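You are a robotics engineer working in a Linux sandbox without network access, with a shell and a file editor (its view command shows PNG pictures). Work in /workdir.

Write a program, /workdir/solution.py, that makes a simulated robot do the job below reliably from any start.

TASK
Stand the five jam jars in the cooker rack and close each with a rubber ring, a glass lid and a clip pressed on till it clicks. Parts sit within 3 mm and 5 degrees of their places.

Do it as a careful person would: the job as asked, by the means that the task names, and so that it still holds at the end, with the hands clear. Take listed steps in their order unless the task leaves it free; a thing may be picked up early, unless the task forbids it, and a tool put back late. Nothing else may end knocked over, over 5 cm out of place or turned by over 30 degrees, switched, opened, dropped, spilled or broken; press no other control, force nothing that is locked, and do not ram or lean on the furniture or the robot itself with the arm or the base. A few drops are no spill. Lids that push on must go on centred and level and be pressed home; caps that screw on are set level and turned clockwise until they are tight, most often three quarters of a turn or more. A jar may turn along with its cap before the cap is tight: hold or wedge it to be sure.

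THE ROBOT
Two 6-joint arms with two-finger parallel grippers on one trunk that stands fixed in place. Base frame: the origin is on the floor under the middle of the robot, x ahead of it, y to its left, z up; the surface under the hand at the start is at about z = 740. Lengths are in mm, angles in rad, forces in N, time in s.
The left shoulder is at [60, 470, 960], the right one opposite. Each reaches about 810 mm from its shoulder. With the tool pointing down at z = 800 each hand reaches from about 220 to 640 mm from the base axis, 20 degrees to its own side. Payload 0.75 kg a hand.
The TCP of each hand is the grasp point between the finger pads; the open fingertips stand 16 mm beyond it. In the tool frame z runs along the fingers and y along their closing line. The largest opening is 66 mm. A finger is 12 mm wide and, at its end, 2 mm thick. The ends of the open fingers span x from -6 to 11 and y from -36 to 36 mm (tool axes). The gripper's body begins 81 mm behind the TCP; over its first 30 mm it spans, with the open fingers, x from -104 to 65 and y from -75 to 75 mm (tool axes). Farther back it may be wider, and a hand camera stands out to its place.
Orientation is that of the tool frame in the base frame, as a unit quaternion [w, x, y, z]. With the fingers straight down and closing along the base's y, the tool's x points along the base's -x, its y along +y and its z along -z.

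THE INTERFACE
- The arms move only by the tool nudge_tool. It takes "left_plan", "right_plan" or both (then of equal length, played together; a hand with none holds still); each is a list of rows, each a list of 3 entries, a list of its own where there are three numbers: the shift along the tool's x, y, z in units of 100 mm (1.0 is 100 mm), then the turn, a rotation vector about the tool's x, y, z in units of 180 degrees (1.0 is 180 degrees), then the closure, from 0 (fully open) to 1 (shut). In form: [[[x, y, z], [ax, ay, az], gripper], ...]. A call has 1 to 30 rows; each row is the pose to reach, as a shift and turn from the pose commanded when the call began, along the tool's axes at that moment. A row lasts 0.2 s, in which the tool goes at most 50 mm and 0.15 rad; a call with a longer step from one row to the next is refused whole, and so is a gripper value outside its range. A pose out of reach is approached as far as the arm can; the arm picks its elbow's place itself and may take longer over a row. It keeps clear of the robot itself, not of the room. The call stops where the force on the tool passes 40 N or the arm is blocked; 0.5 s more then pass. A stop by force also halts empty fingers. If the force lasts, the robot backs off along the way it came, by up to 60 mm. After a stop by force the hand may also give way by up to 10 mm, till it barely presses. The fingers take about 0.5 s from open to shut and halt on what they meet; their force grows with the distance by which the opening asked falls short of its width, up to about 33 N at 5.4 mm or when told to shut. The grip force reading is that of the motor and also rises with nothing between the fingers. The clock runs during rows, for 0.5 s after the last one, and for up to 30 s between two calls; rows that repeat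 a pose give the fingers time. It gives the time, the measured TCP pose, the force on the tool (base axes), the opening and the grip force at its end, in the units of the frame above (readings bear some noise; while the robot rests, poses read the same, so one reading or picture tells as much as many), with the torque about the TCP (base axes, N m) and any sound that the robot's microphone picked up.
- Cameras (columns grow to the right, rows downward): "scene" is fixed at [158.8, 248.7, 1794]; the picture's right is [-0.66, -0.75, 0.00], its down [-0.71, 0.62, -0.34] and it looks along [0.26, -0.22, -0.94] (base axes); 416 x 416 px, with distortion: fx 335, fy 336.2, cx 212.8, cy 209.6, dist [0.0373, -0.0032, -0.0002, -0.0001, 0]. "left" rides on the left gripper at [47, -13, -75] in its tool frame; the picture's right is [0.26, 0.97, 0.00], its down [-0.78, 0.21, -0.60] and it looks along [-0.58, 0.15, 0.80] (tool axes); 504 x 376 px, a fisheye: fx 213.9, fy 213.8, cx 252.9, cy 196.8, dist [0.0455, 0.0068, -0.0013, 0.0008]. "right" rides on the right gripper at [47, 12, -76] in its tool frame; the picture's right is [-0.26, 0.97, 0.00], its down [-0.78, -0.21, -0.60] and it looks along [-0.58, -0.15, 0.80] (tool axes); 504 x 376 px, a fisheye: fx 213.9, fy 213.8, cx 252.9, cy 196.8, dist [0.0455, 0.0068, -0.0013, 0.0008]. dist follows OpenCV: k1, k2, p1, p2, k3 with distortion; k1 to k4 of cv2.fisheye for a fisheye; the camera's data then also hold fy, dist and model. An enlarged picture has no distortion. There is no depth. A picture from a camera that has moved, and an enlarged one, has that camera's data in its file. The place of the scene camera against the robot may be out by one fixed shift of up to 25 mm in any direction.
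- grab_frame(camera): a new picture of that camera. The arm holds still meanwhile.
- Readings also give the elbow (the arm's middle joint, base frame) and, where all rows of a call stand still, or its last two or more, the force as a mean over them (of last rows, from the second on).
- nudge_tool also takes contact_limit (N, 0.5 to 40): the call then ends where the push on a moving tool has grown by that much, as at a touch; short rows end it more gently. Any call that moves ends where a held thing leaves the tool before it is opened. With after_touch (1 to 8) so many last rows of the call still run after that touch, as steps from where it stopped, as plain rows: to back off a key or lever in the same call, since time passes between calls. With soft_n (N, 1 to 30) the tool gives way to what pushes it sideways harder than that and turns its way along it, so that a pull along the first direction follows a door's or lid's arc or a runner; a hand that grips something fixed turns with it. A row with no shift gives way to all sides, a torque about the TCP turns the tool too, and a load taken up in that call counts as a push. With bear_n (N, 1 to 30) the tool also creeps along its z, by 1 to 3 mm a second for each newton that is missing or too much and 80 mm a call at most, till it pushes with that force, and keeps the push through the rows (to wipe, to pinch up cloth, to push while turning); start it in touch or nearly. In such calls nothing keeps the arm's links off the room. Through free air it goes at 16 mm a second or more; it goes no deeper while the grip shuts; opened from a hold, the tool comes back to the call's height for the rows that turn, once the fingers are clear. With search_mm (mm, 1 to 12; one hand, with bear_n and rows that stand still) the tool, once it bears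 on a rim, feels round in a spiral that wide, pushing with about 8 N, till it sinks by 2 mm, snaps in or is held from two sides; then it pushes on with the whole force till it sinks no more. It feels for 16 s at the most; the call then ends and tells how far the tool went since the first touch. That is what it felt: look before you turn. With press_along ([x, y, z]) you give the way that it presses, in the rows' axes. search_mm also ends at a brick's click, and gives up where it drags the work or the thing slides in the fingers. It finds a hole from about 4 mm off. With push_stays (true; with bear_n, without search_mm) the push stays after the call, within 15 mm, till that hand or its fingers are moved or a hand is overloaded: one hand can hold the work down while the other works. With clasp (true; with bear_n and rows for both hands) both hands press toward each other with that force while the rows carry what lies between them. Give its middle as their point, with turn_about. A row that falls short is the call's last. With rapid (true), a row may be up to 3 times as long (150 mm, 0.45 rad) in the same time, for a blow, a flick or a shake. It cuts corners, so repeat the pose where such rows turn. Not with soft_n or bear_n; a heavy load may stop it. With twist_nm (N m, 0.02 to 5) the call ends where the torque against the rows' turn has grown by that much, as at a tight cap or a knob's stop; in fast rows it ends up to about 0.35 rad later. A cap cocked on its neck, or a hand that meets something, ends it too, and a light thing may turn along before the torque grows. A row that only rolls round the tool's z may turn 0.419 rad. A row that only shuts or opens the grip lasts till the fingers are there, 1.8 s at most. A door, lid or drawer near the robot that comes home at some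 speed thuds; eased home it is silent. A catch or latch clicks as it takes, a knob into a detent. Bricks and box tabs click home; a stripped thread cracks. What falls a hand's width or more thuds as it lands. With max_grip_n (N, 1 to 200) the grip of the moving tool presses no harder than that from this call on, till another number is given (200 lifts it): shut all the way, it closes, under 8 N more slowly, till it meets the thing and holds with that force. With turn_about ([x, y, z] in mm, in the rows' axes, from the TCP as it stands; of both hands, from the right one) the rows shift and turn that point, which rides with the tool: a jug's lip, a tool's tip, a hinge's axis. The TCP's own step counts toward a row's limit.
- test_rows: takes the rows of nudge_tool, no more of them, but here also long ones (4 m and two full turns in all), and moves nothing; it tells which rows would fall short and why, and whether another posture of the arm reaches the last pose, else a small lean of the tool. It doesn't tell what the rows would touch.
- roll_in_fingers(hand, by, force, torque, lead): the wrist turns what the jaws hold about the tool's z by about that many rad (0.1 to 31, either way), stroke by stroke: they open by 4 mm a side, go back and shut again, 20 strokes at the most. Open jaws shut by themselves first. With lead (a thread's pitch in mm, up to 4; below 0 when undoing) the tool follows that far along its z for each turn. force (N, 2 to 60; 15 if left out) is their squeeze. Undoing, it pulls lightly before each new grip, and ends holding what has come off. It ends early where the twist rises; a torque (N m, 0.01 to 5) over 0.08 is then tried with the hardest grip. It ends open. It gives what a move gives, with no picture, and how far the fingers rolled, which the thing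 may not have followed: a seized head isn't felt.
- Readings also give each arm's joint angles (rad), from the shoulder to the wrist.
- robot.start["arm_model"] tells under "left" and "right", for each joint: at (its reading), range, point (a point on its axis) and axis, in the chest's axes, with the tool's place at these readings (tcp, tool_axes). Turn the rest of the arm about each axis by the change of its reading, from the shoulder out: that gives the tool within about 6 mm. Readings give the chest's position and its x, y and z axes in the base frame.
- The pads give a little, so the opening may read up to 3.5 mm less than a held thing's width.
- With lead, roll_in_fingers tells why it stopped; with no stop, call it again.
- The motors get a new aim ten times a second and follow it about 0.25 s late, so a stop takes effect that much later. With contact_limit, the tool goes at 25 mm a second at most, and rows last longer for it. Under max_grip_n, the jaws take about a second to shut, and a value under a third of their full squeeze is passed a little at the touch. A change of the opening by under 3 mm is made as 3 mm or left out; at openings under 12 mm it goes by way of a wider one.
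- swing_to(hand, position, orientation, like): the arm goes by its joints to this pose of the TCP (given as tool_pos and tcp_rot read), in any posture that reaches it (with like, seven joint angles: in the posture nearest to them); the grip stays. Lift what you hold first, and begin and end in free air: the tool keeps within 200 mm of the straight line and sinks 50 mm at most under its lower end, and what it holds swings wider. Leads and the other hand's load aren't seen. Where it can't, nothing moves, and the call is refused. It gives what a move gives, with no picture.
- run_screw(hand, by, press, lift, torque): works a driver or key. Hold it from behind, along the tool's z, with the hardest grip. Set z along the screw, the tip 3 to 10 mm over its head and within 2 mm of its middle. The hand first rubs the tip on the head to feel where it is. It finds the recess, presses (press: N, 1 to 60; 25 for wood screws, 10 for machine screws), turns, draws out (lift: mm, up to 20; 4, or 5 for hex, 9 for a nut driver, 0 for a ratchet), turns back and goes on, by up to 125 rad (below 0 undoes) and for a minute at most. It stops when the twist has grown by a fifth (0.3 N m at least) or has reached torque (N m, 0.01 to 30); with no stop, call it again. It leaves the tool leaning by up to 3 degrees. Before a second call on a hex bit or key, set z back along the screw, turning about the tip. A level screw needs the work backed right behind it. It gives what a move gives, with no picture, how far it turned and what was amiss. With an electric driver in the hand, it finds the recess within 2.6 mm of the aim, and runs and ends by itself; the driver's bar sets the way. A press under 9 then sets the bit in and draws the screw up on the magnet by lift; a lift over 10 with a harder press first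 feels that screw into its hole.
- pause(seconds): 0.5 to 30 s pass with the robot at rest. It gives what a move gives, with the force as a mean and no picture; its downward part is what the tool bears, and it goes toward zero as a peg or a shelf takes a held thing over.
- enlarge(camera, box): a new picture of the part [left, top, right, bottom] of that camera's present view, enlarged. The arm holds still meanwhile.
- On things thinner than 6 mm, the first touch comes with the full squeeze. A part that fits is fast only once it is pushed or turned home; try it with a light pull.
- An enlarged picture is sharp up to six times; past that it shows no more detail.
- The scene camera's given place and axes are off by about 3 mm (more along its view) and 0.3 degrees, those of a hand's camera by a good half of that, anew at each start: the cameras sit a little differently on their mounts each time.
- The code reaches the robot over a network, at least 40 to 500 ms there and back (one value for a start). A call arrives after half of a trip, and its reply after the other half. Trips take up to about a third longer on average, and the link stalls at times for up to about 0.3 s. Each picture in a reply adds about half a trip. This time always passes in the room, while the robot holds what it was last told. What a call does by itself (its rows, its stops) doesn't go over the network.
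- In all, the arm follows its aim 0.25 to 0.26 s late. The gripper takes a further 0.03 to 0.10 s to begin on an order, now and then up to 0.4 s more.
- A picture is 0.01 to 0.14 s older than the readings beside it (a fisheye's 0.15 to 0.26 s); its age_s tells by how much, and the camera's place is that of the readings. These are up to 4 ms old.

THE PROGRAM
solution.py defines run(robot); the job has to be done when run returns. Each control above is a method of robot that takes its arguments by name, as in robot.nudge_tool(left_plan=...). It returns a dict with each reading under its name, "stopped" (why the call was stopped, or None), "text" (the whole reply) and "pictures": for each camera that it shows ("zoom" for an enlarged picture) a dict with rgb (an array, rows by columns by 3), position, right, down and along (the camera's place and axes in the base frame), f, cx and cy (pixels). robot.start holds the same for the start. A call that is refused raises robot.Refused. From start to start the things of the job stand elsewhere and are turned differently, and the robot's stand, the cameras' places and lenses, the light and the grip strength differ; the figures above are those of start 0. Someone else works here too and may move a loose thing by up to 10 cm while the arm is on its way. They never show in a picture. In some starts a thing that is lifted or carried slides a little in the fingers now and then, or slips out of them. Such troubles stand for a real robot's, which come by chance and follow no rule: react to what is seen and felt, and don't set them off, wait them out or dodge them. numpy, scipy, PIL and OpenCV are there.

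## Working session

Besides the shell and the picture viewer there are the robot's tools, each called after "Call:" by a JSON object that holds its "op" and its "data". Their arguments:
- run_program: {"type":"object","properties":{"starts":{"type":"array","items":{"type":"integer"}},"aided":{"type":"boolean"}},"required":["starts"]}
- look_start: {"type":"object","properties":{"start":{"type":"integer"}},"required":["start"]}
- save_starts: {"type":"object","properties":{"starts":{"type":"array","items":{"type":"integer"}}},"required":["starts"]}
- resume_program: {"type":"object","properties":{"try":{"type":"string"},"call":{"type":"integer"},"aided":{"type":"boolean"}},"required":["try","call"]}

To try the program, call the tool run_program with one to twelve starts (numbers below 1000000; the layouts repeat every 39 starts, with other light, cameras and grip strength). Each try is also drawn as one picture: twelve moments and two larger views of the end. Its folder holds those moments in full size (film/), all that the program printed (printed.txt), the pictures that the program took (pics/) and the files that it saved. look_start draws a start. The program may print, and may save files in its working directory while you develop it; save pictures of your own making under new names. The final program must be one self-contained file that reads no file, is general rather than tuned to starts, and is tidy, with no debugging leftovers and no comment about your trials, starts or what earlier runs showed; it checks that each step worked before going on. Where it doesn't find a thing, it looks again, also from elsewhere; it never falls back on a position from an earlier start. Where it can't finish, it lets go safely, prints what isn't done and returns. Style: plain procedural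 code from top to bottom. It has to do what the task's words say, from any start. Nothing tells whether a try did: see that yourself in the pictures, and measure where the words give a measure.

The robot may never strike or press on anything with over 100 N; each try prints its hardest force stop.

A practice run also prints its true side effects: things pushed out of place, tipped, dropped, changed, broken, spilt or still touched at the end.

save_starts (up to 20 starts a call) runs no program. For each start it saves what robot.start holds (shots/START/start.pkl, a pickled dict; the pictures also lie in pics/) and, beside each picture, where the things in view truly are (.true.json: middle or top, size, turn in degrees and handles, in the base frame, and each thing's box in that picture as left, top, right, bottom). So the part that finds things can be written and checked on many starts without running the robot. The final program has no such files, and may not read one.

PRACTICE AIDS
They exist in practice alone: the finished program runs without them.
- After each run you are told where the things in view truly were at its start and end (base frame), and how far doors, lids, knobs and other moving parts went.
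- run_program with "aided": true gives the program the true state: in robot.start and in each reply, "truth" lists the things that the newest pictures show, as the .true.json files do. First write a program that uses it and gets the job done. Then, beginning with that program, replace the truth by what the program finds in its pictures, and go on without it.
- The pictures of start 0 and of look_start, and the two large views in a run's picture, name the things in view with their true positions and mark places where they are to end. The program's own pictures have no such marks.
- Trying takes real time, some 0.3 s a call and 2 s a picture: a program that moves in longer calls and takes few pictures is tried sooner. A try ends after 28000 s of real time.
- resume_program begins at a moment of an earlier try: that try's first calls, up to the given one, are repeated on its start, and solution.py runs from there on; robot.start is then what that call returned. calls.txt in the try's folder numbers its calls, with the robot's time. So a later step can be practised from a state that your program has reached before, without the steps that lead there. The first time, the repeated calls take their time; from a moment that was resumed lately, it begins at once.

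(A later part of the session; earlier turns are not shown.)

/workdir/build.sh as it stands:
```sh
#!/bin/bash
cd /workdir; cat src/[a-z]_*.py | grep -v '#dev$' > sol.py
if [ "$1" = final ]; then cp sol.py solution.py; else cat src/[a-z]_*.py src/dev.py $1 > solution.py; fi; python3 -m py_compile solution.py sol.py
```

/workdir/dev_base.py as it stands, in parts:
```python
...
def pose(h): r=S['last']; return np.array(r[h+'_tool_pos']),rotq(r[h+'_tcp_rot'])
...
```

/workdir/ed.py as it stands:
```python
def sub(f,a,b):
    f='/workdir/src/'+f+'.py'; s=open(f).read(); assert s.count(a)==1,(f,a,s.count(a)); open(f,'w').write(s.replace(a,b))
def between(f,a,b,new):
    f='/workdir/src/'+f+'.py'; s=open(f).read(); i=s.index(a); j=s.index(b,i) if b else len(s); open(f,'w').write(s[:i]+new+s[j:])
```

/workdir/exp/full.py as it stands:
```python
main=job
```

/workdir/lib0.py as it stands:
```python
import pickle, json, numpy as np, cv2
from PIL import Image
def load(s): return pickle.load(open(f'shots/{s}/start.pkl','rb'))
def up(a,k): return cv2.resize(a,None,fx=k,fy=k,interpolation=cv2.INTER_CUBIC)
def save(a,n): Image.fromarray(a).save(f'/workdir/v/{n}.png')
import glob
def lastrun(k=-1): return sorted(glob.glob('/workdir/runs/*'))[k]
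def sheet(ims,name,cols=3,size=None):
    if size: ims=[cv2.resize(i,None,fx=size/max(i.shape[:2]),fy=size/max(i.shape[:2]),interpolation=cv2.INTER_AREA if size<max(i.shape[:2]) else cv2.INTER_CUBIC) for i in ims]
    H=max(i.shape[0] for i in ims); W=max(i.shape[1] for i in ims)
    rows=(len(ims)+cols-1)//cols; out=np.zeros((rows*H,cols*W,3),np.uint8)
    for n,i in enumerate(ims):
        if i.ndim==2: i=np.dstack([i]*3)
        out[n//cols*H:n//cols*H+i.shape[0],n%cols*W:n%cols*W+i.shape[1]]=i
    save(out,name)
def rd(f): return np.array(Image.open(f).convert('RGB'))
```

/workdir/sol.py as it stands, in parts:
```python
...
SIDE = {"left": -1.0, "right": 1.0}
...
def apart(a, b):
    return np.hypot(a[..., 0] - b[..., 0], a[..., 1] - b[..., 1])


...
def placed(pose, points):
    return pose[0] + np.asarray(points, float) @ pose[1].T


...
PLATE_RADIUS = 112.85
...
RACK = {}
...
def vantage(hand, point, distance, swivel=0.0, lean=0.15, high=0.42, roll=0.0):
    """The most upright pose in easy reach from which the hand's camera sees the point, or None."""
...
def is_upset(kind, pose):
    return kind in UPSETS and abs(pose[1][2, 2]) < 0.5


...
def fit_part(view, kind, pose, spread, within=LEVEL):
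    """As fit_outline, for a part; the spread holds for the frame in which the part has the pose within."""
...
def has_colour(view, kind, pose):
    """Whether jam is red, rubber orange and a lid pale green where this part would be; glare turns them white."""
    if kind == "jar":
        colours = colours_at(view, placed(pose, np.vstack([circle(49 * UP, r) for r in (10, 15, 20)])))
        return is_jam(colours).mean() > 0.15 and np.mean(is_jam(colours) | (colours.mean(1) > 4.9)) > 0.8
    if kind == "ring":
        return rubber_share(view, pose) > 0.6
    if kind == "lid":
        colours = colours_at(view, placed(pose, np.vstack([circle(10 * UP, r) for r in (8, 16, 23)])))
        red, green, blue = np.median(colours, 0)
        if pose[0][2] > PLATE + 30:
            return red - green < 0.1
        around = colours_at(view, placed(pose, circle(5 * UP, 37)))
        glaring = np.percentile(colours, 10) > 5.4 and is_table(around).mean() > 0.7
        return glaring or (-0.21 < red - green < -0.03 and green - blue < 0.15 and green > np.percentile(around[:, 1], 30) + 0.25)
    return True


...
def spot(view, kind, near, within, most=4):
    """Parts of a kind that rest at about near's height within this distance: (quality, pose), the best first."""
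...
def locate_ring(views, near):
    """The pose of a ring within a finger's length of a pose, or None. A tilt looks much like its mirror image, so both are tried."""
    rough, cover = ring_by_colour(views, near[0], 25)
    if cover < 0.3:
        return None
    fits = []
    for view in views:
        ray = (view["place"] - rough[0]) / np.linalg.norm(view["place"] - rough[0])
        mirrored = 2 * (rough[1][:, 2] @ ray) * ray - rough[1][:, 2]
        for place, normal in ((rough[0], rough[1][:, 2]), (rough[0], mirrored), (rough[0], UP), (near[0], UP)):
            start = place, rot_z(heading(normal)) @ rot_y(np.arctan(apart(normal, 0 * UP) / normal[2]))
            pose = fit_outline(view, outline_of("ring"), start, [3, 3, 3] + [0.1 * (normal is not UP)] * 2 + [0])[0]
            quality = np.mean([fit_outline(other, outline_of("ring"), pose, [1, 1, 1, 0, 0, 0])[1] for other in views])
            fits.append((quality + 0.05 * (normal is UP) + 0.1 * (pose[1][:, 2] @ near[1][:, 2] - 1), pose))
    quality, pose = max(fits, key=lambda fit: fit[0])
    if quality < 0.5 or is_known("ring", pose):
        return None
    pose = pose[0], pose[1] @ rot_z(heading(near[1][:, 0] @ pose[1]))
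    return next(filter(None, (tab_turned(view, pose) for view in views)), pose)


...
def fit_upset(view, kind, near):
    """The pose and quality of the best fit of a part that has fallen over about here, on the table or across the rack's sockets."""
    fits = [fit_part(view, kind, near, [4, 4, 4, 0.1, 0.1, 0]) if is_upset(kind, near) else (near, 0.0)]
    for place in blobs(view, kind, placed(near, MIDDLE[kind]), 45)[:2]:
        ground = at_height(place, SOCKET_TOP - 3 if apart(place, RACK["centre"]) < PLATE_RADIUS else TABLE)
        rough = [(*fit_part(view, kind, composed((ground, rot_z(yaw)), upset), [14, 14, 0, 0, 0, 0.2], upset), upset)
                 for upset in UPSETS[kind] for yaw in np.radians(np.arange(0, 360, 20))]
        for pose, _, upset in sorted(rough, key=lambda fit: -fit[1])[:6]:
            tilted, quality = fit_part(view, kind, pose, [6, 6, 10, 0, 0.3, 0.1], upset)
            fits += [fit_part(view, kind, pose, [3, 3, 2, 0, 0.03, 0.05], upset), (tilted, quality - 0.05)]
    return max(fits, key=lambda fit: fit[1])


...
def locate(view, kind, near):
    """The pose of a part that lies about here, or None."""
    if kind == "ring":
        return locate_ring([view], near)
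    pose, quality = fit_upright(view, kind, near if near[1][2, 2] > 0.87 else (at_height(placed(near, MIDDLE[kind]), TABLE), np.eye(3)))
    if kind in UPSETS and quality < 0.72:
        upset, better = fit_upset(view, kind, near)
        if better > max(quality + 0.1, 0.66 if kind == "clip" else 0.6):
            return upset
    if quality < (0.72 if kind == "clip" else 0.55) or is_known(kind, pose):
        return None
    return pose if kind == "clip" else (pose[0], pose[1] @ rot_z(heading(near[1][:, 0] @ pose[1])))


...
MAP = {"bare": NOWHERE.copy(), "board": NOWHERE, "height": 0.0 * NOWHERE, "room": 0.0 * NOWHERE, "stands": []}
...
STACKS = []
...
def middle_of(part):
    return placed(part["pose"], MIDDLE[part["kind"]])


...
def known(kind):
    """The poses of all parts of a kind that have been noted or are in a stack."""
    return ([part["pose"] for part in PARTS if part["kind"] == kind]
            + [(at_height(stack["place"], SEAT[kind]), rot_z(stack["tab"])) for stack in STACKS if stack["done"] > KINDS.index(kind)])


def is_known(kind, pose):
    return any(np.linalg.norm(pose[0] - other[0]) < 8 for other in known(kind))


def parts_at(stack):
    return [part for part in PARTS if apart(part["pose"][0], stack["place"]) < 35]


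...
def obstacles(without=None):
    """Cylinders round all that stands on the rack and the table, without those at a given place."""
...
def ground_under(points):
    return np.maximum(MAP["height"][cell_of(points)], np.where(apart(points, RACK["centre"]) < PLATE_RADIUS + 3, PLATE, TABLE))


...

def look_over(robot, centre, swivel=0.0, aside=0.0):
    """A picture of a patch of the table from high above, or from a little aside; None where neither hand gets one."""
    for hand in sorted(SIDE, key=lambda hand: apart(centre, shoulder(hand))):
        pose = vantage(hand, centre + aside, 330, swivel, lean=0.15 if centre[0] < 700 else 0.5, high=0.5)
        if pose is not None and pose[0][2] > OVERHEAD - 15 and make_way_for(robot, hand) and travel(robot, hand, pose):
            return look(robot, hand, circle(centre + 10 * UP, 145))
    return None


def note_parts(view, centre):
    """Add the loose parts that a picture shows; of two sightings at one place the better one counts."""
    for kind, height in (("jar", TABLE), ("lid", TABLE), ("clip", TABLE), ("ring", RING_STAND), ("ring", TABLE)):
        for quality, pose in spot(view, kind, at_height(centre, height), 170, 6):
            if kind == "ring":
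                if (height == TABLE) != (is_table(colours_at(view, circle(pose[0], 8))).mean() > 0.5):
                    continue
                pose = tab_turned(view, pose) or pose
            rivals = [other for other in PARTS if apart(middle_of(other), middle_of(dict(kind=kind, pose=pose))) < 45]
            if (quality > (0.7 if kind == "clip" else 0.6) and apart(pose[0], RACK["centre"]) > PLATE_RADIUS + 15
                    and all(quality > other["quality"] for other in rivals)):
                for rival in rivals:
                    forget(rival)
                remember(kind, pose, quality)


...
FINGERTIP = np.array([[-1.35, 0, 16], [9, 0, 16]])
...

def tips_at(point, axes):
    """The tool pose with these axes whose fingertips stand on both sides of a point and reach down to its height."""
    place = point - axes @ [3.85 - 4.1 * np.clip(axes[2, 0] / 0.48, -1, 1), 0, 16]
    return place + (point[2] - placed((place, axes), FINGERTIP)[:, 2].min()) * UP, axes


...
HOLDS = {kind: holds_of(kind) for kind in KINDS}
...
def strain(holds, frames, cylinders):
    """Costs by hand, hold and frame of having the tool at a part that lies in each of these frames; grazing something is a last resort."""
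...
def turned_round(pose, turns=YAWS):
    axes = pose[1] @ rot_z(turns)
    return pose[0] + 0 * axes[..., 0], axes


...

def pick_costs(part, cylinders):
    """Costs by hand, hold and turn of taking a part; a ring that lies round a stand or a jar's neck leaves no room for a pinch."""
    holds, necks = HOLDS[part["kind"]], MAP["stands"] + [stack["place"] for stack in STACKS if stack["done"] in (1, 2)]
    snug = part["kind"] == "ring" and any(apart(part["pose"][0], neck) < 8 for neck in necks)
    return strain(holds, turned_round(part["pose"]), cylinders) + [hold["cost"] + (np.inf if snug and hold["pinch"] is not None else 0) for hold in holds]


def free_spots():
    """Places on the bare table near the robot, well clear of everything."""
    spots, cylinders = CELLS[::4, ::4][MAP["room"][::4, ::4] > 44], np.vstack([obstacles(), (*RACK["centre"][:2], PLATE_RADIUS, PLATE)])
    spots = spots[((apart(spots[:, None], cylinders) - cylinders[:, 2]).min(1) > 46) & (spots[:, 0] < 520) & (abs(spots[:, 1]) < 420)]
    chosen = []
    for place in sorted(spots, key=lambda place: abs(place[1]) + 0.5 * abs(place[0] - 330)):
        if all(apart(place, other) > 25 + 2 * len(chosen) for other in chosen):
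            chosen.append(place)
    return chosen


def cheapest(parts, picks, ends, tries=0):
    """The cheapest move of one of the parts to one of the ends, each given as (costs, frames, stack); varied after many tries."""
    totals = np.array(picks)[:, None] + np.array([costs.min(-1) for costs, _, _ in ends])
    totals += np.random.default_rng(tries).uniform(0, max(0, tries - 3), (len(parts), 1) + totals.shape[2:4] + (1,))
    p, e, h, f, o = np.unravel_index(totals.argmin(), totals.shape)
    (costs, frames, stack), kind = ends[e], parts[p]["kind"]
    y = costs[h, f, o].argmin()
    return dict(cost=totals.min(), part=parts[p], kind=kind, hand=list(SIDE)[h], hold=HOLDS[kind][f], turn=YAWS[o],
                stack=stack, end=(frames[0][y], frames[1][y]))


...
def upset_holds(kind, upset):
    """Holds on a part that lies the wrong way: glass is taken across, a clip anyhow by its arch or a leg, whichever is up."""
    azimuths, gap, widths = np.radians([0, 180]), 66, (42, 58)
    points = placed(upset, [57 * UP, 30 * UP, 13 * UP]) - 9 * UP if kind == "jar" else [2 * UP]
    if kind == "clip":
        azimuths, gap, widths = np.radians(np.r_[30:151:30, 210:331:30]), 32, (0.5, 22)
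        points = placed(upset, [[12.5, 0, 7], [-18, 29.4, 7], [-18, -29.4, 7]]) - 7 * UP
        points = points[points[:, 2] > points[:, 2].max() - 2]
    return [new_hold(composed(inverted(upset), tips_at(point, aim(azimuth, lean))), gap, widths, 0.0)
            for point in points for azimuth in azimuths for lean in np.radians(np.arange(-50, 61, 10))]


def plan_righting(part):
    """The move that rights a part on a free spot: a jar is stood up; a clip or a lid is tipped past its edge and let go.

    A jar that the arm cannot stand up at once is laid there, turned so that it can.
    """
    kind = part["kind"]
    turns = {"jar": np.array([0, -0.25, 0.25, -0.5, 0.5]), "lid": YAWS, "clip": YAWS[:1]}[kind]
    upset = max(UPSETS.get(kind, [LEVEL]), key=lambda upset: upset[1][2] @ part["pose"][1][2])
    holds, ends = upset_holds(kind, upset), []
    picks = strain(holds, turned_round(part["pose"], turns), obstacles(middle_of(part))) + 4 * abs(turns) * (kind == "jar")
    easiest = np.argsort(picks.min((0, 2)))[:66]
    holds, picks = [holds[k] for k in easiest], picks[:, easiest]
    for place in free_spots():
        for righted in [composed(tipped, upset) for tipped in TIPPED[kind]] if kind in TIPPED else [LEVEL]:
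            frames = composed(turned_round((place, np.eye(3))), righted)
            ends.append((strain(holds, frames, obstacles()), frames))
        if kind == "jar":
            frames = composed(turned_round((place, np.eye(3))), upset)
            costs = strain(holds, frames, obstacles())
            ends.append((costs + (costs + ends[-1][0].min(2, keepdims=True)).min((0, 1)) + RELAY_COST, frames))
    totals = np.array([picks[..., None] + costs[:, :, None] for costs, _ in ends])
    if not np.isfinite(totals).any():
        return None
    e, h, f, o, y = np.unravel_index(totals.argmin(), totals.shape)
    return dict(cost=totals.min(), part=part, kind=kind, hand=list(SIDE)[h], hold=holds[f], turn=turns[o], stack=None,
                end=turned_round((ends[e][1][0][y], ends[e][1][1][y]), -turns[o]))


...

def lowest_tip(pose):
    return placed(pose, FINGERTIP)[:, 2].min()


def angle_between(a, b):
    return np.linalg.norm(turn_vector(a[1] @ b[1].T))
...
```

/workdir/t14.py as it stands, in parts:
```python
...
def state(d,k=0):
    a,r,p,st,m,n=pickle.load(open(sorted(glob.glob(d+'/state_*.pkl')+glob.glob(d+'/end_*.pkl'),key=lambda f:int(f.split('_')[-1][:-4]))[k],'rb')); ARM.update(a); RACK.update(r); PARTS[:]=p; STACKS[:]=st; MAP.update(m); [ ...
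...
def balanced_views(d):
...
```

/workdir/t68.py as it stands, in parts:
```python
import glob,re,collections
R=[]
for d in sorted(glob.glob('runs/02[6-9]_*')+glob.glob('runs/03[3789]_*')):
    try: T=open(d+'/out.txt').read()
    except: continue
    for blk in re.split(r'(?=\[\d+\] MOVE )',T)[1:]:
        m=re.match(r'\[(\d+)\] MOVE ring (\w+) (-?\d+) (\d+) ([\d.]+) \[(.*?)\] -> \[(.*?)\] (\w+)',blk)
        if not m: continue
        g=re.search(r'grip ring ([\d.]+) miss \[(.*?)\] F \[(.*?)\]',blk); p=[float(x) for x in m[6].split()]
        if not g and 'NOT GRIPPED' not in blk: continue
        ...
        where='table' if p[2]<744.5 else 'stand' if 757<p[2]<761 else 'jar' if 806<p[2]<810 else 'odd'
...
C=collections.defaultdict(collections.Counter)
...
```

```bash
cd /workdir && OMP_NUM_THREADS=1 timeout 100 python3 t68.py; sed -n '/^\[436\]/,/^\[600\]/p' runs/039_start123/out.txt | cut -c1-170 | head -70
```

```text
('jar', '30') {'ok': 11, 'NG': 1}
('jar', '32') {'ok': 19, 'slip': 3, 'inj': 1}
('odd', '17') {'NG': 22, 'ok': 8}
('odd', '30') {'ok': 4, 'NG': 1}
('odd', '32') {'ok': 17, 'NG': 4, 'slip': 1, 'inj': 1}
('stand', '17') {'ok': 4, 'NG': 64}
('stand', '30') {'ok': 97, 'slip': 5, 'NG': 4}
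('stand', '32') {'ok': 152, 'slip': 1, 'NG': 6, 'inj': 27}
('table', '17') {'slip': 3, 'ok': 5}
('table', '30') {'ok': 1}
('table', '32') {'ok': 15, 'slip': 5, 'NG': 7}
-12 slip 037_start118 506 12.0 1.5 2.7 2.  -4.2 -1.  10. 
-12 ok 037_start118 591 11.9  0.  -1.4  2.3 -3.7 -2.2 12.6
-12 ok 038_start130 1146 12.6 1.6 1.3 2.2 -1.8 -2.   3.6
-12 ok 039_start131 515 12.4 1.4 0.1 2.4 -4.  -3.7  7.7
-12 ok 039_start132 662 11.9  0.9 -1.9  2.1 -2.7 -4.2 11.1
0 ok 029_start47 485 12.4 0.8 1.1 2.1 -3.1 -3.   5.6
0 ok 038_start122 571 12.3  0.5 -0.3  1.6 -2.7 -2.7  5.3
0 slip 038_start130 1073 12.6 0.7 0.9 1.8 -2.7 -2.3  6.9
0 ok 038_start135 505 11.9 -1.8  1.3  2.2 -4.1 -4.3  8. 
0 ok 038_start197 964 12.5 -1.6  1.6  2.4 -2.7 -3.   3.3
0 ok 039_start124 358 12.5 -0.4  0.5  2.1 -4.9  0.8  6.9
8 NG 037_start118 535 22.8 1.7 2.1 4.7 -10.2  -4.5  24.3
8 NG 037_start118 562 0.0 2.2 2.7 5.3 -12.9  -4.2  30.1
8 ok 037_start173 547 11.6 -2.2  0.7  2.4 -7.5 -3.9  7.8
8 slip 038_start130 637 12.6 0.3 0.4 2.  -2.4 -2.1  5.3
8 NG 038_start130 1041 0.0 1.  0.6 4.5 -5.  -4.6 12.3
8 NG 039_start129 389 0.0  0.1 -2.8  4.3 -2.7  2.8  6.5
8 NG 039_start129 416 0.0  0.5 -3.2  4.9 -3.6  4.1  8.6
8 NG 039_start129 442 0.0  1.9 -3.1  4.5 -3.5  3.7  8.6
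8 NG 039_start132 605 None None None
32 ok 029_start42 576 11.4  0.8 -1.   2.4 -3.9  6.2  3.8
32 ok 037_start158 869 11.6 -0.4  0.4  2.5 -2.4 -2.5  4.9
32 ok 038_start121 561 11.4 -0.6 -1.   2.4 -4.1  4.4  8.7
32 ok 039_start124 522 11.7 -1.1 -0.5  2.6 -2.5  3.4  6.2
32 ok 039_start128 638 11.2 0.3 1.6 2.5 -1.2 -2.4  3.9
43 slip 039_start129 469 11.2  0.5 -0.7  1.8 -4.4  3.5  4.9
43 slip 039_start129 1536 10.8 -0.6  0.8  2.  -3.2  3.3  6.5
[(20, 'slip', '026_start2', '378'), (8, 'slip', '026_start4', '331'), (8, 'slip', '027_start14', '390'), (8, 'slip', '027_start17', '311'), (8, 'slip', '027_start17', '386'), (32, 'slip', '029_start42', '360'), (32, 'slip', '029_start42', '416'), (20, 'slip', '037_start158', '328'), (32, 'slip', '037_start158', '456'), (0, 'slip', '038_start130', '582')]
[436] INJECT down [469.8 -80.9 893.6]
[438] PUT FAILED 0.0
[443] stray 0.21 [ 454.5 -124.2  839.9]
[446] stray 0.36 [447.3 -49.4 815.7]
[452]   sight ring 0.92 [  9.1  15.4 -35. ] deg [36.3 66.5  0.9]
[452]    cover 0.32 tilt 75.74
[457] rack seen [-0.  -0.2  0. ] -0.26
[457] MOVE ring left 43 17 13.21 [456.4 -34.1 780.7] -> [ 330. -100.  740.] relay
[461]   sight ring 0.82 [ 3.5 -4.3  7.3] deg [ 4.   5.2 -0. ]
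[461]    cover 0.31 tilt 6.56
[465] rack seen [ 0.1 -0.2  0. ] 0.02
[465] MOVE ring right 43 17 12.88 [459.9 -38.4 788. ] -> [ 470. -380.  740.] relay
[471]   sight ring 0.91 [-5.8  3.5 -1.4] deg [35.8 68.  -1.4]
[471]    cover 0.5 tilt 76.84
[477] rack seen [-0.1 -0.4  0. ] -0.15
[477] MOVE ring right 8 17 12.99 [454.1 -34.9 786.7] -> [ 470. -380.  740.] relay
[483]   sight ring 0.92 [ 2.1 -1.8  0.6] deg [36.5 67.7  0.3]
[483]    cover 0.62 tilt 76.96
[490] NOT GRIPPED [1.1 1.4 6.3] F [-1.7 -2.6  9.5]
[499] rack seen [-0.1 -0.1  0. ] -0.03
[499] MOVE ring right 20 17 25.48 [456.2 -36.7 787.3] -> [ 470. -380.  740.] relay
[505]   sight ring 0.65 [  4.8 -20.9  17. ] deg [17.4 79.7  4.2]
[505]    cover 0.39 tilt 81.61
[511] rack seen [-0.1 -0.5  0. ] -0.07
[511] MOVE ring right 32 17 9.31 [461.  -57.6 804.3] -> [ 470. -380.  740.] relay
[517]   sight ring 0.97 [ -2.7  13.4 -19.5] deg [28.2 52.1 -0.1]
[517]    cover 0.76 tilt 59.27
[522] rack seen [-0.4 -0.3  0. ] -0.05
[522] MOVE ring right 8 17 32.23 [458.3 -44.2 784.8] -> [ 470. -380.  740.] relay
[528]   sight ring 0.98 [-2.1 -0.1 -0.4] deg [21.6 81.6  0.2]
[528]    cover 0.57 tilt 84.44
[534] rack seen [ 0.1 -0.3  0. ] -0.04
[534] MOVE ring left 53 17 35.77 [456.2 -44.3 784.4] -> [330. 200. 740.] relay
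[538]   sight ring 0.97 [-0.1 -0.1  0.3] deg [19.6 82.3 -1.8]
[538]    cover 0.74 tilt 84.63
[543] NOT GRIPPED [ 0.5 -1.5  7.2] F [-2.8  5.1  6.4]
[550] rack seen [ 0.1 -0.3  0. ] -0.09
[550] MOVE ring right 43 17 35.32 [456.1 -44.5 784.8] -> [ 470. -380.  740.] relay
[556]   sight ring 0.97 [ 0.8  0.  -0.6] deg [20.9 81.6  0.7]
[556]    cover 0.61 tilt 84.22
[561] NOT GRIPPED [0.2 1.6 5.3] F [-1.4 -1.7  5.9]
[570] rack seen [ 0.5 -0.7  0. ] 0.21
[570] MOVE ring left 53 17 33.58 [457.  -44.4 784.1] -> [370. 200. 740.] relay
[574]   sight ring 0.97 [ 0.7 -0.5  0.2] deg [19.6 83.1 -1.1]
[574]    cover 0.82 tilt 85.4
[581] NOT GRIPPED [ 1.1 -1.6  7.4] F [-3.1  5.1  6.2]
[588] rack seen [ 0.5 -0.4  0. ] 0.22
[588] MOVE ring left 48 17 34.26 [457.6 -44.9 784.3] -> [330. 200. 740.] relay
[592]   sight ring 0.97 [-1.2  0.5  0.5] deg [19.4 82.  -0.8]
[592]    cover 0.85 tilt 84.24
[599] NOT GRIPPED [ 1.  -1.5  6.7] F [-4.6  6.   6. ]
[605] rack seen [ 0.2 -0.5  0. ] 0.39
[605] MOVE ring left 53 17 32.36 [456.5 -44.4 784.8] -> [370. 200. 740.] relay
[609]   sight ring 0.99 [ 0.2 -0.4 -0.1] deg [19.  81.8 -0.3]
[609]    cover 0.8 tilt 84.0
[614] NOT GRIPPED [ 1.5 -1.4  7. ] F [-1.8  4.5  5.4]
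[621] rack seen [ 0.2 -0.4  0. ] 0.3
[621] MOVE ring right 48 17 33.47 [456.7 -44.7 784.7] -> [ 470. -380.  740.] relay
[627]   sight ring 0.96 [ 0.2  0.5 -0.2] deg [18.8 82.1 -0.9]
[627]    cover 0.63 tilt 84.2
[632] NOT GRIPPED [1.  0.9 7.5] F [-5.2 -5.3  8.6]
[641] rack seen [ 0.2 -0.7  0. ] 0.35
[641] MOVE ring right 53 17 34.81 [456.9 -44.2 784.6] -> [ 470. -380.  740.] relay
[647]   sight ring 0.95 [-0.3 -0.  -0.4] deg [18.7 82.2 -0.9]
[647]    cover 0.58 tilt 84.32
[655] NOT GRIPPED [2.4 3.5 7.9] F [-1.6 -2.2  5.9]
[664] rack seen [ 0.5 -0.5  0. ] 0.11
[664] MOVE ring left 53 17 35.67 [456.7 -44.2 784.2] -> [370. 200. 740.] relay
[668]   sight ring 0.98 [ 0.5 -0.4  0.4] deg [20.6 81.7  0.9]
[668]    cover 0.73 tilt 84.27
```

```bash
cd /workdir && cp -r src src_old6 && grep -n "lid\|MOVE" runs/039_start124/out.txt | sed -n '/^[0-9]*:\[675\]/,$p' | head -5; sed -n '/^\[675\]/,/^\[800\]/p' runs/039_start124/out.txt | cut -c1-150 | head -30; cat show2.py; cat t65.py
```

```text
[675] INJECT swing [456.4  23.5 895.7]
[677] PUT FAILED 0.0
[691] rack seen [0.2 0.1 0. ] -0.11
[691]   sight lid 0.0 [ 1.1  0.4 -7.6] deg [  1.5 -10.4   0. ]
[910] MOVE lid right 20 66 3.57 [ 416.9 -184.3  740. ] -> [330.   0. 740.] relay
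[914]   sight lid 0.88 [ 0.3  0.2 -0. ] deg [0. 0. 0.]
[920] grip lid 54.7 miss [ 1.  -0.1  0. ] F [ 0.7  0.8 -0.5] 12.46
[934]   sight lid 0.85 [0.4 0.6 0.1] deg [ 0.  0. 75.]
[934] MOVE lid left 20 66 0.22 [330.4   0.6 740.1] -> [515.  136.7 810. ] seat
[941]   sight lid 0.9 [0.3 0.3 0.1] deg [ 0.  0. 75.]
[946] grip lid 54.6 miss [ 0.8  0.2 -0.1] F [-1.5  3.   2.7] 12.77
[952]   held lid 0.82 [ 0.4  0.3 -0.3] deg [ 0.1 -0.2 -0.7]
[952]   under ring 0.76 [-0.1  0.   0. ] deg [0. 0. 0.]
[956] down True miss [ 0.9 -0.2  2.1] F [-0.4  1.   3.6] 54.6
[959]   sight lid 0.93 [-0.2  0.9  0.3] deg [0. 0. 0.]
[959] MOVE lid right 43 66 2.52 [ 327.4 -245.7  740. ] -> [567.2  64.8 810. ] seat
[966]   sight lid 0.94 [ 0.6 -1.   0.3] deg [0. 0. 0.]
[971] grip lid 54.2 miss [1.3 0.8 0.2] F [-3.3 -1.1  2.4] 12.39
[979]   held lid 0.71 [ 0.7 -1.2 -0.2] deg [-0.  -0.2  0.6]
[979]   under ring 0.94 [-0.6 -0.7  0. ] deg [0. 0. 0.]
[983] down True miss [ 0.6 -0.4  0.7] F [-0.5 -1.3  1.2] 54.2
[986]   sight lid 0.95 [ 0.5 -0.3 -0.1] deg [  -0.   -0. -105.]
[986] MOVE lid right 32 66 0.97 [ 365.  -341.4  740. ] -> [428.7 109.5 810. ] seat
[991]   sight lid 0.89 [ 0.5 -1.   0.2] deg [0. 0. 0.]
[996] grip lid 54.7 miss [ 1.  -0.5  1. ] F [-1.8  0.2  2.4] 12.49
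[1002]   held lid 0.76 [ 0.6 -0.5 -0.4] deg [ 0.1  0.1 -0.7]
[1002]   under ring 0.87 [ 0.2 -0.1  0.3] deg [0. 0. 0.]
[1006] down True miss [-0.1  0.4  2.9] F [1.1 0.7 1.7] 54.7
[1009]   sight lid 0.98 [-0.2  0.  -0.2] deg [  0.   0. -60.]
[1009] MOVE lid right 20 66 0.65 [ 440.1 -288.5  740. ] -> [512.4  -3.7 810. ] seat
import pickle,sys
from sol import *
from lib0 import *
ims=[]; C={}
for a in sys.argv[3:]:
    r,c=a.split('/'); r='runs/0'+r.replace('_','_start')
    if r not in C: C[r]=pickle.load(open(r+'/views.pkl','rb'))
    for v in C[r]:
        if int(c.split(':')[0])<=v['call']<=int(c.split(':')[-1]):
            im=v['rgb'].copy()
            for kind,pose in v.get('fits',[]):
                for p in project(v,placed(pose,solid_outline(kind,(v["place"]-pose[0])@pose[1])[0][::3])): cv2.circle(im,tuple(np.int32(np.clip(p,-9,999).round())),1,(0,0,255),-1)
            cv2.putText(im,f"{a.split('/')[0]} {v['call']} {v['tag']}",(5,22),0,.7,(255,255,0),2); ims.append(im)
sheet(ims,'a',int(sys.argv[1]),int(sys.argv[2]))
from t53 import *
np.set_printoptions(precision=1,suppress=True,linewidth=200)
def show(m,t):
    if m is None: return print('NONE',round(time.time()-t,1))
    g=tool_for(turned_round(m['part']['pose'],m['turn']),m['hold']); e=tool_for(turned_round(m['end'],m['turn']),m['hold'])
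    print(round(m['cost'],1),m['hand'],m['turn'],'pick',g[0],g[1][:,2]*100,'end',e[0],e[1][:,2]*100,'upset after',is_upset(m['kind'],m['end']),m['end'][1][:,2]*100,round(time.time()-t,1),flush=True)
for d in ('037_start96','038_start120'):
    state('runs/'+d,-1); p=[p for p in PARTS if p['kind']=='jar'][0]
    for k in range(3):
        t=time.time(); m=plan_righting(p); show(m,t)
        if m is None or not is_upset('jar',m['end']): break
        p['pose']=m['end']
```

```bash
cd /workdir && OMP_NUM_THREADS=1 timeout 200 python3 show2.py 2 700 39_124/688:691 39_124/1030:1050 && cat lib0.py && cat t53.py | head -20
```

```text
import pickle, json, numpy as np, cv2
from PIL import Image
def load(s): return pickle.load(open(f'shots/{s}/start.pkl','rb'))
def up(a,k): return cv2.resize(a,None,fx=k,fy=k,interpolation=cv2.INTER_CUBIC)
def save(a,n): Image.fromarray(a).save(f'/workdir/v/{n}.png')
import glob
def lastrun(k=-1): return sorted(glob.glob('/workdir/runs/*'))[k]
def sheet(ims,name,cols=3,size=None):
    if size: ims=[cv2.resize(i,None,fx=size/max(i.shape[:2]),fy=size/max(i.shape[:2]),interpolation=cv2.INTER_AREA if size<max(i.shape[:2]) else cv2.INTER_CUBIC) for i in ims]
    H=max(i.shape[0] for i in ims); W=max(i.shape[1] for i in ims)
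    rows=(len(ims)+cols-1)//cols; out=np.zeros((rows*H,cols*W,3),np.uint8)
    for n,i in enumerate(ims):
        if i.ndim==2: i=np.dstack([i]*3)
        out[n//cols*H:n//cols*H+i.shape[0],n%cols*W:n%cols*W+i.shape[1]]=i
    save(out,name)
def rd(f): return np.array(Image.open(f).convert('RGB'))
from t14 import *
import time
def draw(v,kind,pose,txt):
    im=v['rgb'].copy(); eye=(v['place']-pose[0])@pose[1]
    o=joined([cone_outline(*c,eye) for c in JAR_CONES]) if kind=='jar' and is_upset(kind,pose) else solid_outline(kind,eye)
    px=project(v,placed(pose,o[0])); m=px.mean(0); r=int(abs(px-m).max()*1.3)+5
    im=cv2.resize(cv2.getRectSubPix(im,(2*r+1,2*r+1),tuple(m)),(320,320),interpolation=cv2.INTER_CUBIC)
    for q in (px[::2]-m+r+.5)*320/(2*r+1): cv2.circle(im,tuple(np.int32(q.round())),1,(0,0,255),-1)
    return cv2.putText(im,txt,(5,20),0,.6,(255,255,0),2)
if __name__=='__main__':
  ims=[]
  for d,kind,p,calls in (('029_start43','jar',(549,16),(220,355,379,477,1007,1022,1082,262)),('029_start42','clip',None,(927,933,936,939))):
    state('runs/'+d,0); V={v['call']:v for v in balanced_views('runs/'+d)}
    for c in calls:
        v=V[c]; t=time.time()
        if p is None:
            g=plan_grid(np.array([770,500,765.]),100,1); m=(sample(log_colours(v),project(v,g)).mean(2)>5.2); p=np.median(g[m],0)[:2]; print(p)
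        pose,q=fit_upset(v,kind,np.array([*p,740.]))
        up=spot(v,kind,np.array([*p,740.]),30,1)
        print(c,round(q,2),placed(pose,MIDDLE[kind]).round(1),pose[1][:,2].round(2),pose[1][2,0].round(2),round(time.time()-t,1),[round(q,2) for q,_ in up]); ims.append(draw(v,kind,pose,'%d %.2f'%(c,q)))
```

View /workdir/v/a.png

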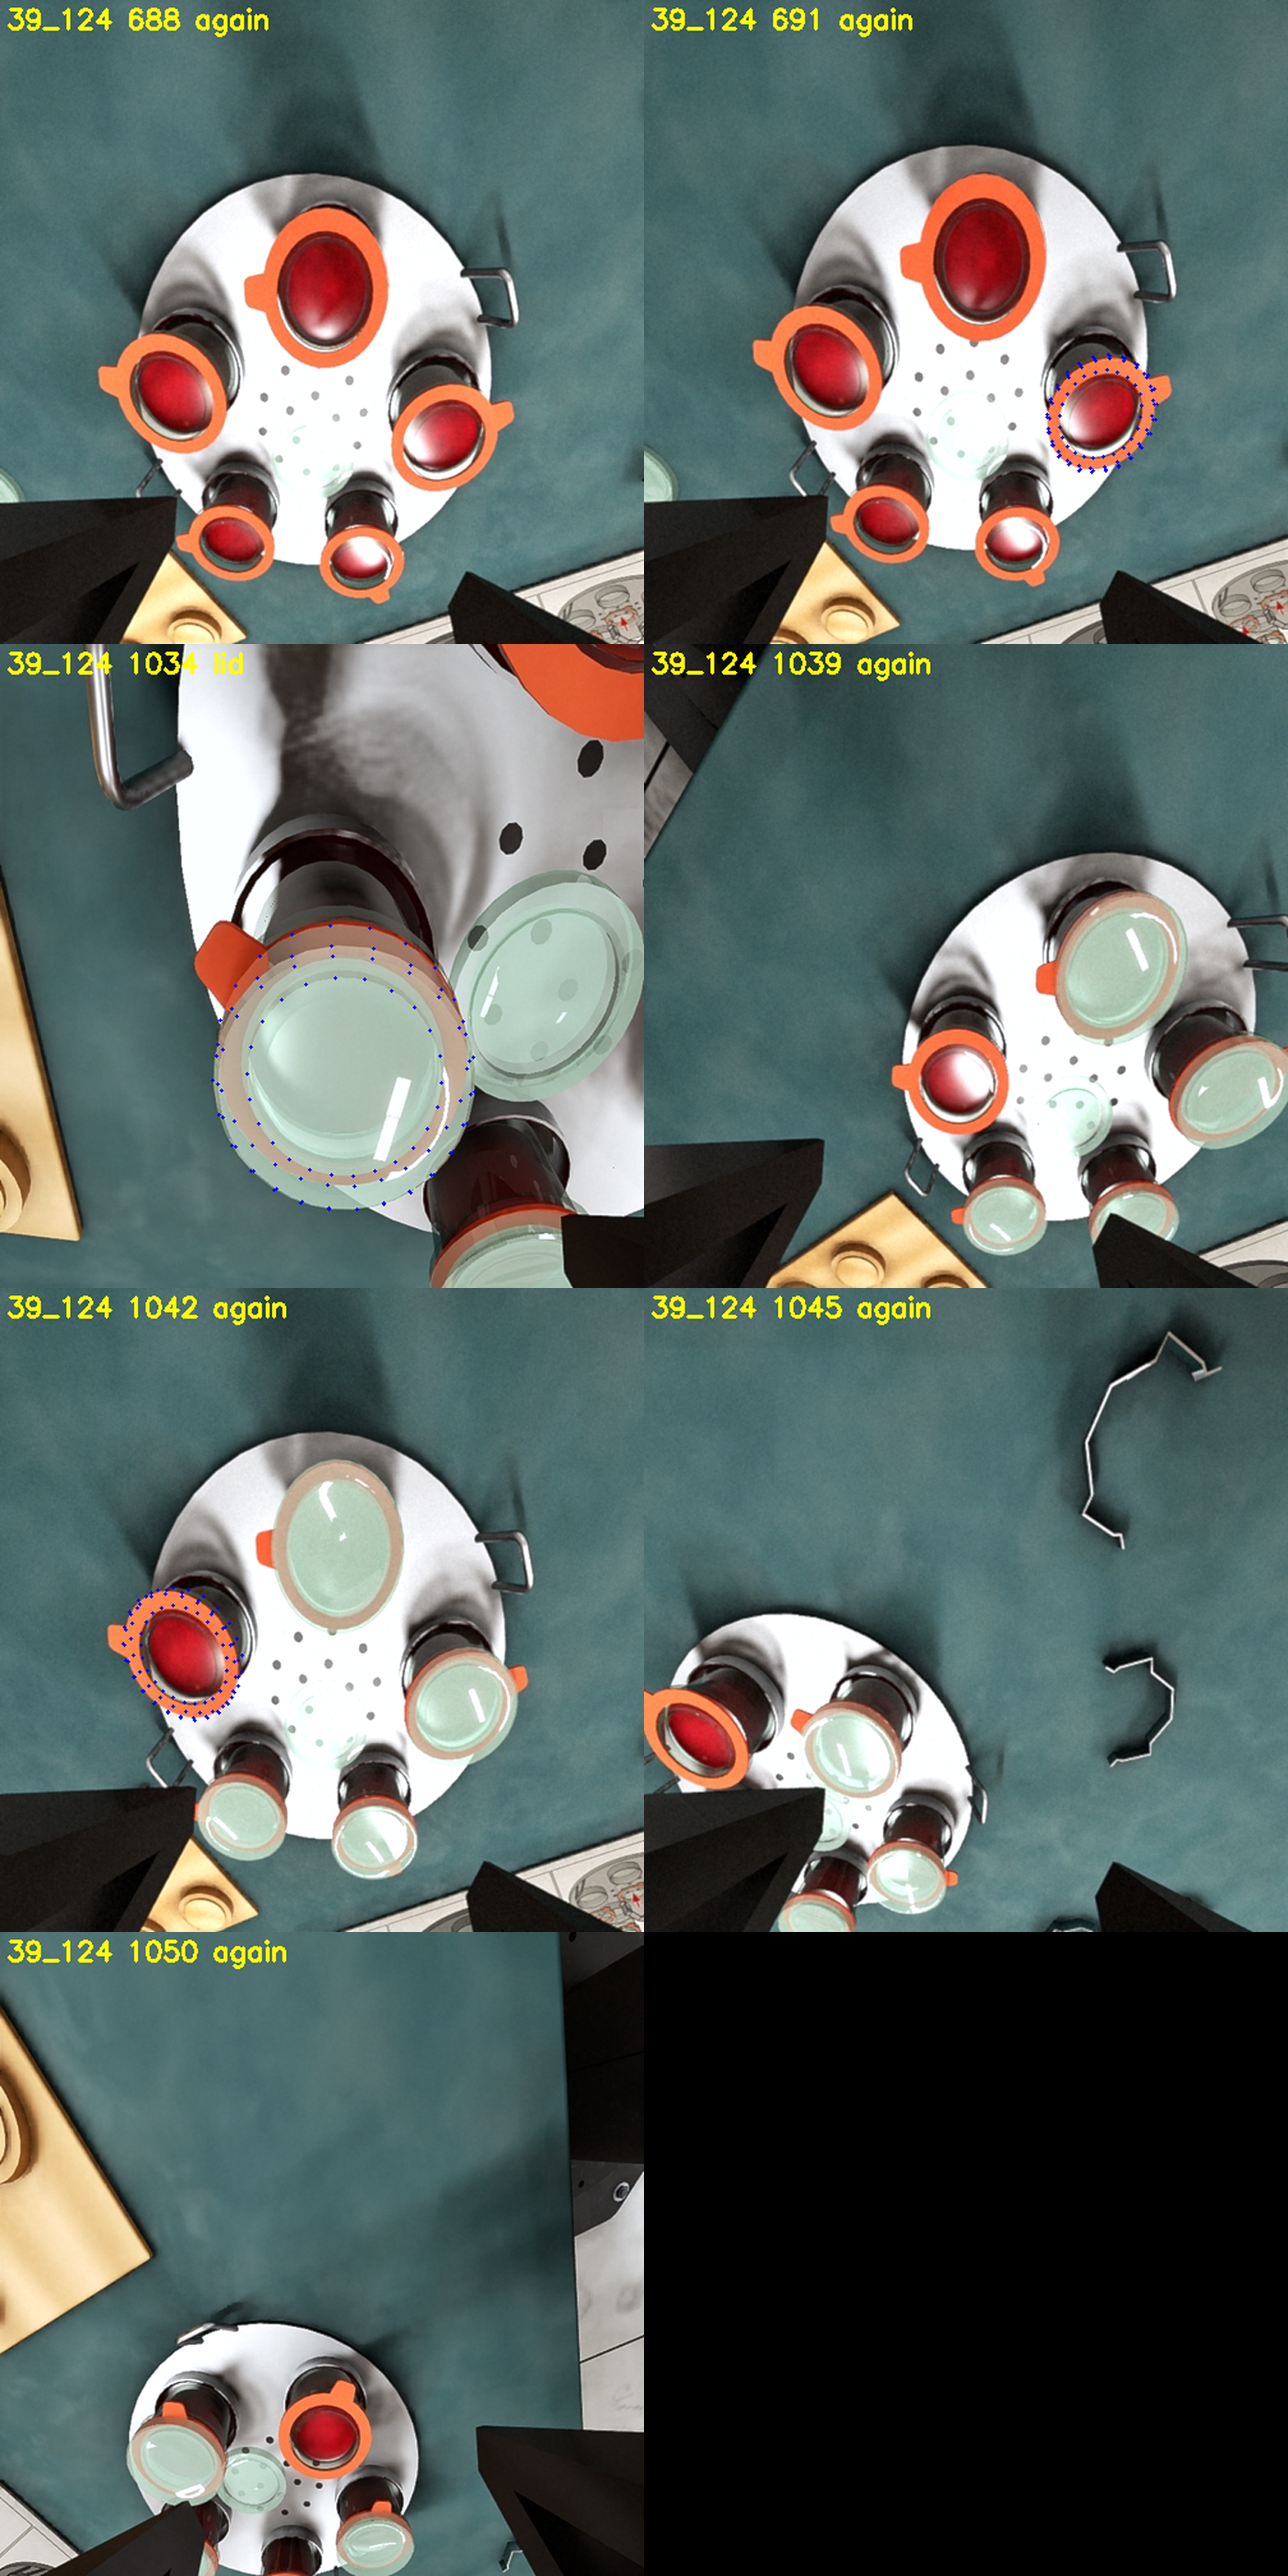

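```bash
cd /workdir && cat > p1.py <<'EOF'
from ed import *
# 1: no deep tab holds on a ring that lies flat on something
between('e_plan','def pick_costs','def free_spots','''def pick_costs(part, cylinders):
    """Costs by hand, hold and turn of taking a part.

    A ring round a stand or a jar's neck leaves no room for a pinch, and one flat on the ground none for reaching under it.
    """
    holds, place = HOLDS[part["kind"]], part["pose"][0]
    necks = MAP["stands"] + [stack["place"] for stack in STACKS if stack["done"] in (1, 2)]
    snug = part["kind"] == "ring" and any(apart(place, neck) < 8 for neck in necks) and place[2] > ground_under(place) + 5
    barred = [(snug and hold["pinch"] is not None) or (lowest_tip(hold["pose"]) < -2.5 and place[2] < ground_under(place) + 5) for hold in holds]
    return strain(holds, turned_round(part["pose"]), cylinders) + [hold["cost"] + (np.inf if no else 0) for hold, no in zip(holds, barred)]


''')
sub('f_job','''def lowest_tip(pose):
    return placed(pose, FINGERTIP)[:, 2].min()


''','')
sub('e_plan','def tips_at(point, axes):','''def lowest_tip(pose):
    return placed(pose, FINGERTIP)[:, 2].min()


def tips_at(point, axes):''')
sub('e_plan','placed((place, axes), FINGERTIP)[:, 2].min())','lowest_tip((place, axes)))')
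sub('e_plan',' and place[2] > ground_under(place) + 5\n','\n')
# 2: upset clips
sub('e_plan','a clip anyhow by its arch or a leg, whichever is up','a clip by the edges of its arch or a leg, whichever is up')
sub('e_plan','np.radians(np.r_[30:151:30, 210:331:30]), 32','np.radians([60, 90, 120, 240, 270, 300]), 32')
sub('e_plan','''gap, widths, 0.0)
            for point in points''','''gap, widths, 2 * abs(np.sin(2 * azimuth)))
            for point in points''')
sub('e_plan','def plan_righting(part):','def plan_righting(part, tries):')
sub('e_plan','''    picks = strain(holds, turned_round(part["pose"], turns), obstacles(middle_of(part))) + 4 * abs(turns) * (kind == "jar")
''','''    picks = strain(holds, turned_round(part["pose"], turns), obstacles(middle_of(part))) + 4 * abs(turns) * (kind == "jar")
    picks += [hold["cost"][:1] for hold in holds] + variation(tries, picks.shape[:2] + (1,))
''')
between('e_plan','def cheapest','    p, e, h, f, o','''def variation(tries, shape):
    """Extra costs that differ from try to try, so that a move that keeps failing gives way to others."""
    return np.random.default_rng(tries).uniform(0, max(0, tries - 3), shape)


def cheapest(parts, picks, ends, tries=0):
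    """The cheapest move of one of the parts to one of the ends, each given as (costs, frames, stack)."""
    totals = np.array(picks)[:, None] + np.array([costs.min(-1) for costs, _, _ in ends])
    totals += variation(tries, (len(parts), 1) + totals.shape[2:4] + (1,))
''')
sub('c_parts','''    fits = [fit_part(view, kind, near, [4, 4, 4, 0.1, 0.1, 0]) if is_upset(kind, near) else (near, 0.0)]
''','''    pose, quality = fit_part(view, kind, near, [4, 4, 4, 0.1, 0.1, 0])
    fits = [(pose, (quality + 0.05) * is_upset(kind, near))]
''')
# 3: sightings in line with a known part, lids on the plate
between('d_world','def is_known','def parts_at','''def is_known(view, kind, pose):
    """Whether a sighting lies in line with a part that is known already."""
    ray = (pose[0] - view["place"]) / np.linalg.norm(pose[0] - view["place"])
    return any(np.linalg.norm(np.cross(other[0] - pose[0], ray)) < 8 for other in known(kind))


''')
sub('c_parts','is_known("ring", pose)','is_known(views[0], "ring", pose)')
sub('c_parts','is_known(kind, pose)','is_known(view, kind, pose)')
sub('d_world','''                    and all(quality > other["quality"] for other in rivals)):''','''                    and all(quality > other["quality"] for other in rivals) and (rivals or not is_known(view, kind, pose))):''')
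sub('c_parts','''        return glaring or (-0.21 < red - green < -0.03 and green - blue < 0.15 and green > np.percentile(around[:, 1], 30) + 0.25)''',
'''        stands_out = green > np.percentile(around[:, 1], 30) + 0.25 or apart(pose[0], RACK["centre"]) < PLATE_RADIUS
        return glaring or (-0.21 < red - green < -0.03 and green - blue < 0.15 and stands_out)''')
sub('d_world','def look_over(robot, centre, swivel=0.0, aside=0.0):','def look_over(robot, centre, swivel=0.0, aside=0.0, distance=330):')
sub('d_world','vantage(hand, centre + aside, 330,','vantage(hand, centre + aside, distance,')
EOF
python3 p1.py && ./build.sh exp/full.py && cat > t70.py <<'EOF'
from t14 import *
np.set_printoptions(precision=1,suppress=True,linewidth=200)
d='runs/039_start124'; state(d,-1); V={v['call']:v for v in balanced_views(d)}
for dist in (200,215,230,250):
  for h in SIDE:
    p=vantage(h,RACK['centre'],dist,0,0.15,0.5); print(dist,h,p and p[0])
for c in (688,691,1034,1039,1042,1050):
    v=V[c]; v['fingers']=np.float32(v['fingers']); print(c,v['place'],[(round(q,2),p[0],is_known(v,'lid',p)) for q,p in spot(v,'lid',RACK['centre'],100,3)])
EOF
OMP_NUM_THREADS=1 timeout 300 python3 t70.py
```

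```text
200 left [493.3  70.  872.5]
200 right [472.3  37.9 868.7]
215 left [489.8  72.6 886.9]
215 right [467.   32.1 881.5]
230 left [486.4  75.1 901.3]
230 right [469.9  36.7 898. ]
250 left [481.8  78.4 920.4]
250 right [463.8  30.2 915.9]
688 [ 407.2  129.2 1056.9] []
691 [ 414.7  122.9 1064.1] []
1034 [452.2 -24.3 941.2] [(0.67, array([507.9,  57.7, 748. ]), False)]
1039 [ 361.    84.4 1055.5] [(0.64, array([540.1, -17.4, 748. ]), False), (0.57, array([438.3, 113.1, 748. ]), True), (0.57, array([546.3, 147.7, 748. ]), True)]
1042 [ 417.3  125.8 1063.8] [(0.65, array([534.1, 132.4, 748. ]), True), (0.56, array([532.6, -22.9, 748. ]), False)]
1050 [ 382.4  -98.6 1052.1] [(0.87, array([507.4,  56.7, 748. ]), False), (0.73, array([444.4, 150.7, 748. ]), False), (0.57, array([549.2,  11.1, 748. ]), True)]
```

```bash
cd /workdir && cat > t70.py <<'EOF'
from t14 import *
np.set_printoptions(precision=1,suppress=True,linewidth=200)
d='runs/039_start124'; state(d,-1); V={v['call']:v for v in balanced_views(d)}
print(RACK,[(s['place'],s['done']) for s in STACKS])
def dist(view,pose):
    ray = (pose[0] - view["place"]) / np.linalg.norm(pose[0] - view["place"])
    return round(min(np.linalg.norm(np.cross(other[0] - pose[0], ray)) for other in known('lid')),1)
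for c in [1034,1039,1042,1050]+[c for c in V if 1050<c<1300]:
    v=V[c]; v['fingers']=np.float32(v['fingers']); r=[(round(q,2),p[0],dist(v,p)) for q,p in spot(v,'lid',RACK['centre'],130,3)]
    if r: print(c,v['place'],r)
EOF
OMP_NUM_THREADS=1 timeout 500 python3 t70.py
```

```text
{'centre': array([489.2,  66.5, 748. ]), 'yaw': np.float64(-1.5707963267948966)} [(array([567.1,  63.8, 748. ]), 4), (array([514.8, 137.7, 748. ]), 4), (array([428.7, 109.4, 748. ]), 4), (array([429.9,  20.1, 748. ]), 2), (array([515.5,  -4.1, 748. ]), 4)]
1034 [452.2 -24.3 941.2] [(0.67, array([507.8,  57.7, 748. ]), np.float64(43.2))]
1039 [ 361.    84.4 1055.5] [(0.68, array([547.6, -22.6, 748. ]), np.float64(5.2)), (0.59, array([438.3, 113.1, 748. ]), np.float64(6.1)), (0.56, array([546.4, 147.6, 748. ]), np.float64(5.4))]
1042 [ 417.3  125.8 1063.8] [(0.66, array([534.6, 132.5, 748. ]), np.float64(7.1)), (0.64, array([534.5, -29.1, 748. ]), np.float64(5.7)), (0.61, array([596.4,  50.8, 748. ]), np.float64(5.2))]
1050 [ 382.4  -98.6 1052.1] [(0.87, array([507.6,  57.3, 748. ]), np.float64(44.6)), (0.8, array([439.5, 157.8, 748. ]), np.float64(3.0)), (0.57, array([541.7,  14.9, 748. ]), np.float64(6.3))]
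1053 [ 528.6 -172.5 1014.6] [(0.76, array([582.2, 127.8, 748. ]), np.float64(5.1)), (0.53, array([512.8,  35.5, 748. ]), np.float64(6.9))]
1067 [ 508.1  159.1 1058.5] [(0.62, array([507.7,  56.9, 748. ]), np.float64(57.8)), (0.54, array([578. ,  51.5, 748. ]), np.float64(9.0))]
1120 [ 439.8  138.9 1057.6] [(0.7, array([524.7, 136.4, 748. ]), np.float64(6.9)), (0.63, array([427.2, 103.3, 748. ]), np.float64(1.4)), (0.62, array([591.7,  53.7, 748. ]), np.float64(8.0))]
1123 [ 269.   160.  1058.1] [(0.66, array([507.3,  56.8, 748. ]), np.float64(35.8))]
1131 [ 441.9 -142.  1051.4] [(0.71, array([604.1, 110.6, 748. ]), np.float64(6.1)), (0.7, array([530.6,  23.7, 748. ]), np.float64(5.7)), (0.6, array([500.9,  61.3, 748. ]), np.float64(34.6))]
1136 [ 248.4  316.7 1056.3] [(0.59, array([463.9,  73. , 748. ]), np.float64(10.4))]
1139 [ 430.1  298.3 1056. ] [(0.6, array([531.4, 103.9, 748. ]), np.float64(5.3))]
1195 [ 406.7  286.3 1057.6] [(0.73, array([537.2, 106.5, 748. ]), np.float64(5.0)), (0.73, array([506.5,  54.2, 748. ]), np.float64(44.2))]
1198 [ 427.3  118.2 1055.6] [(0.75, array([598.1,  52.6, 748. ]), np.float64(3.4)), (0.69, array([533.8, -27.1, 748. ]), np.float64(6.1)), (0.64, array([534.2, 134.9, 748. ]), np.float64(6.4))]
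1206 [ 364.9 -155.3 1051.3] [(0.74, array([538.8,  28.4, 748. ]), np.float64(10.7))]
1217 [ 566.8  300.4 1045.8] [(0.66, array([562.2,  20. , 748. ]), np.float64(11.4))]
1220 [ 556.5  204.8 1003.5] [(0.7, array([508. ,  56.6, 748. ]), np.float64(40.0))]
```

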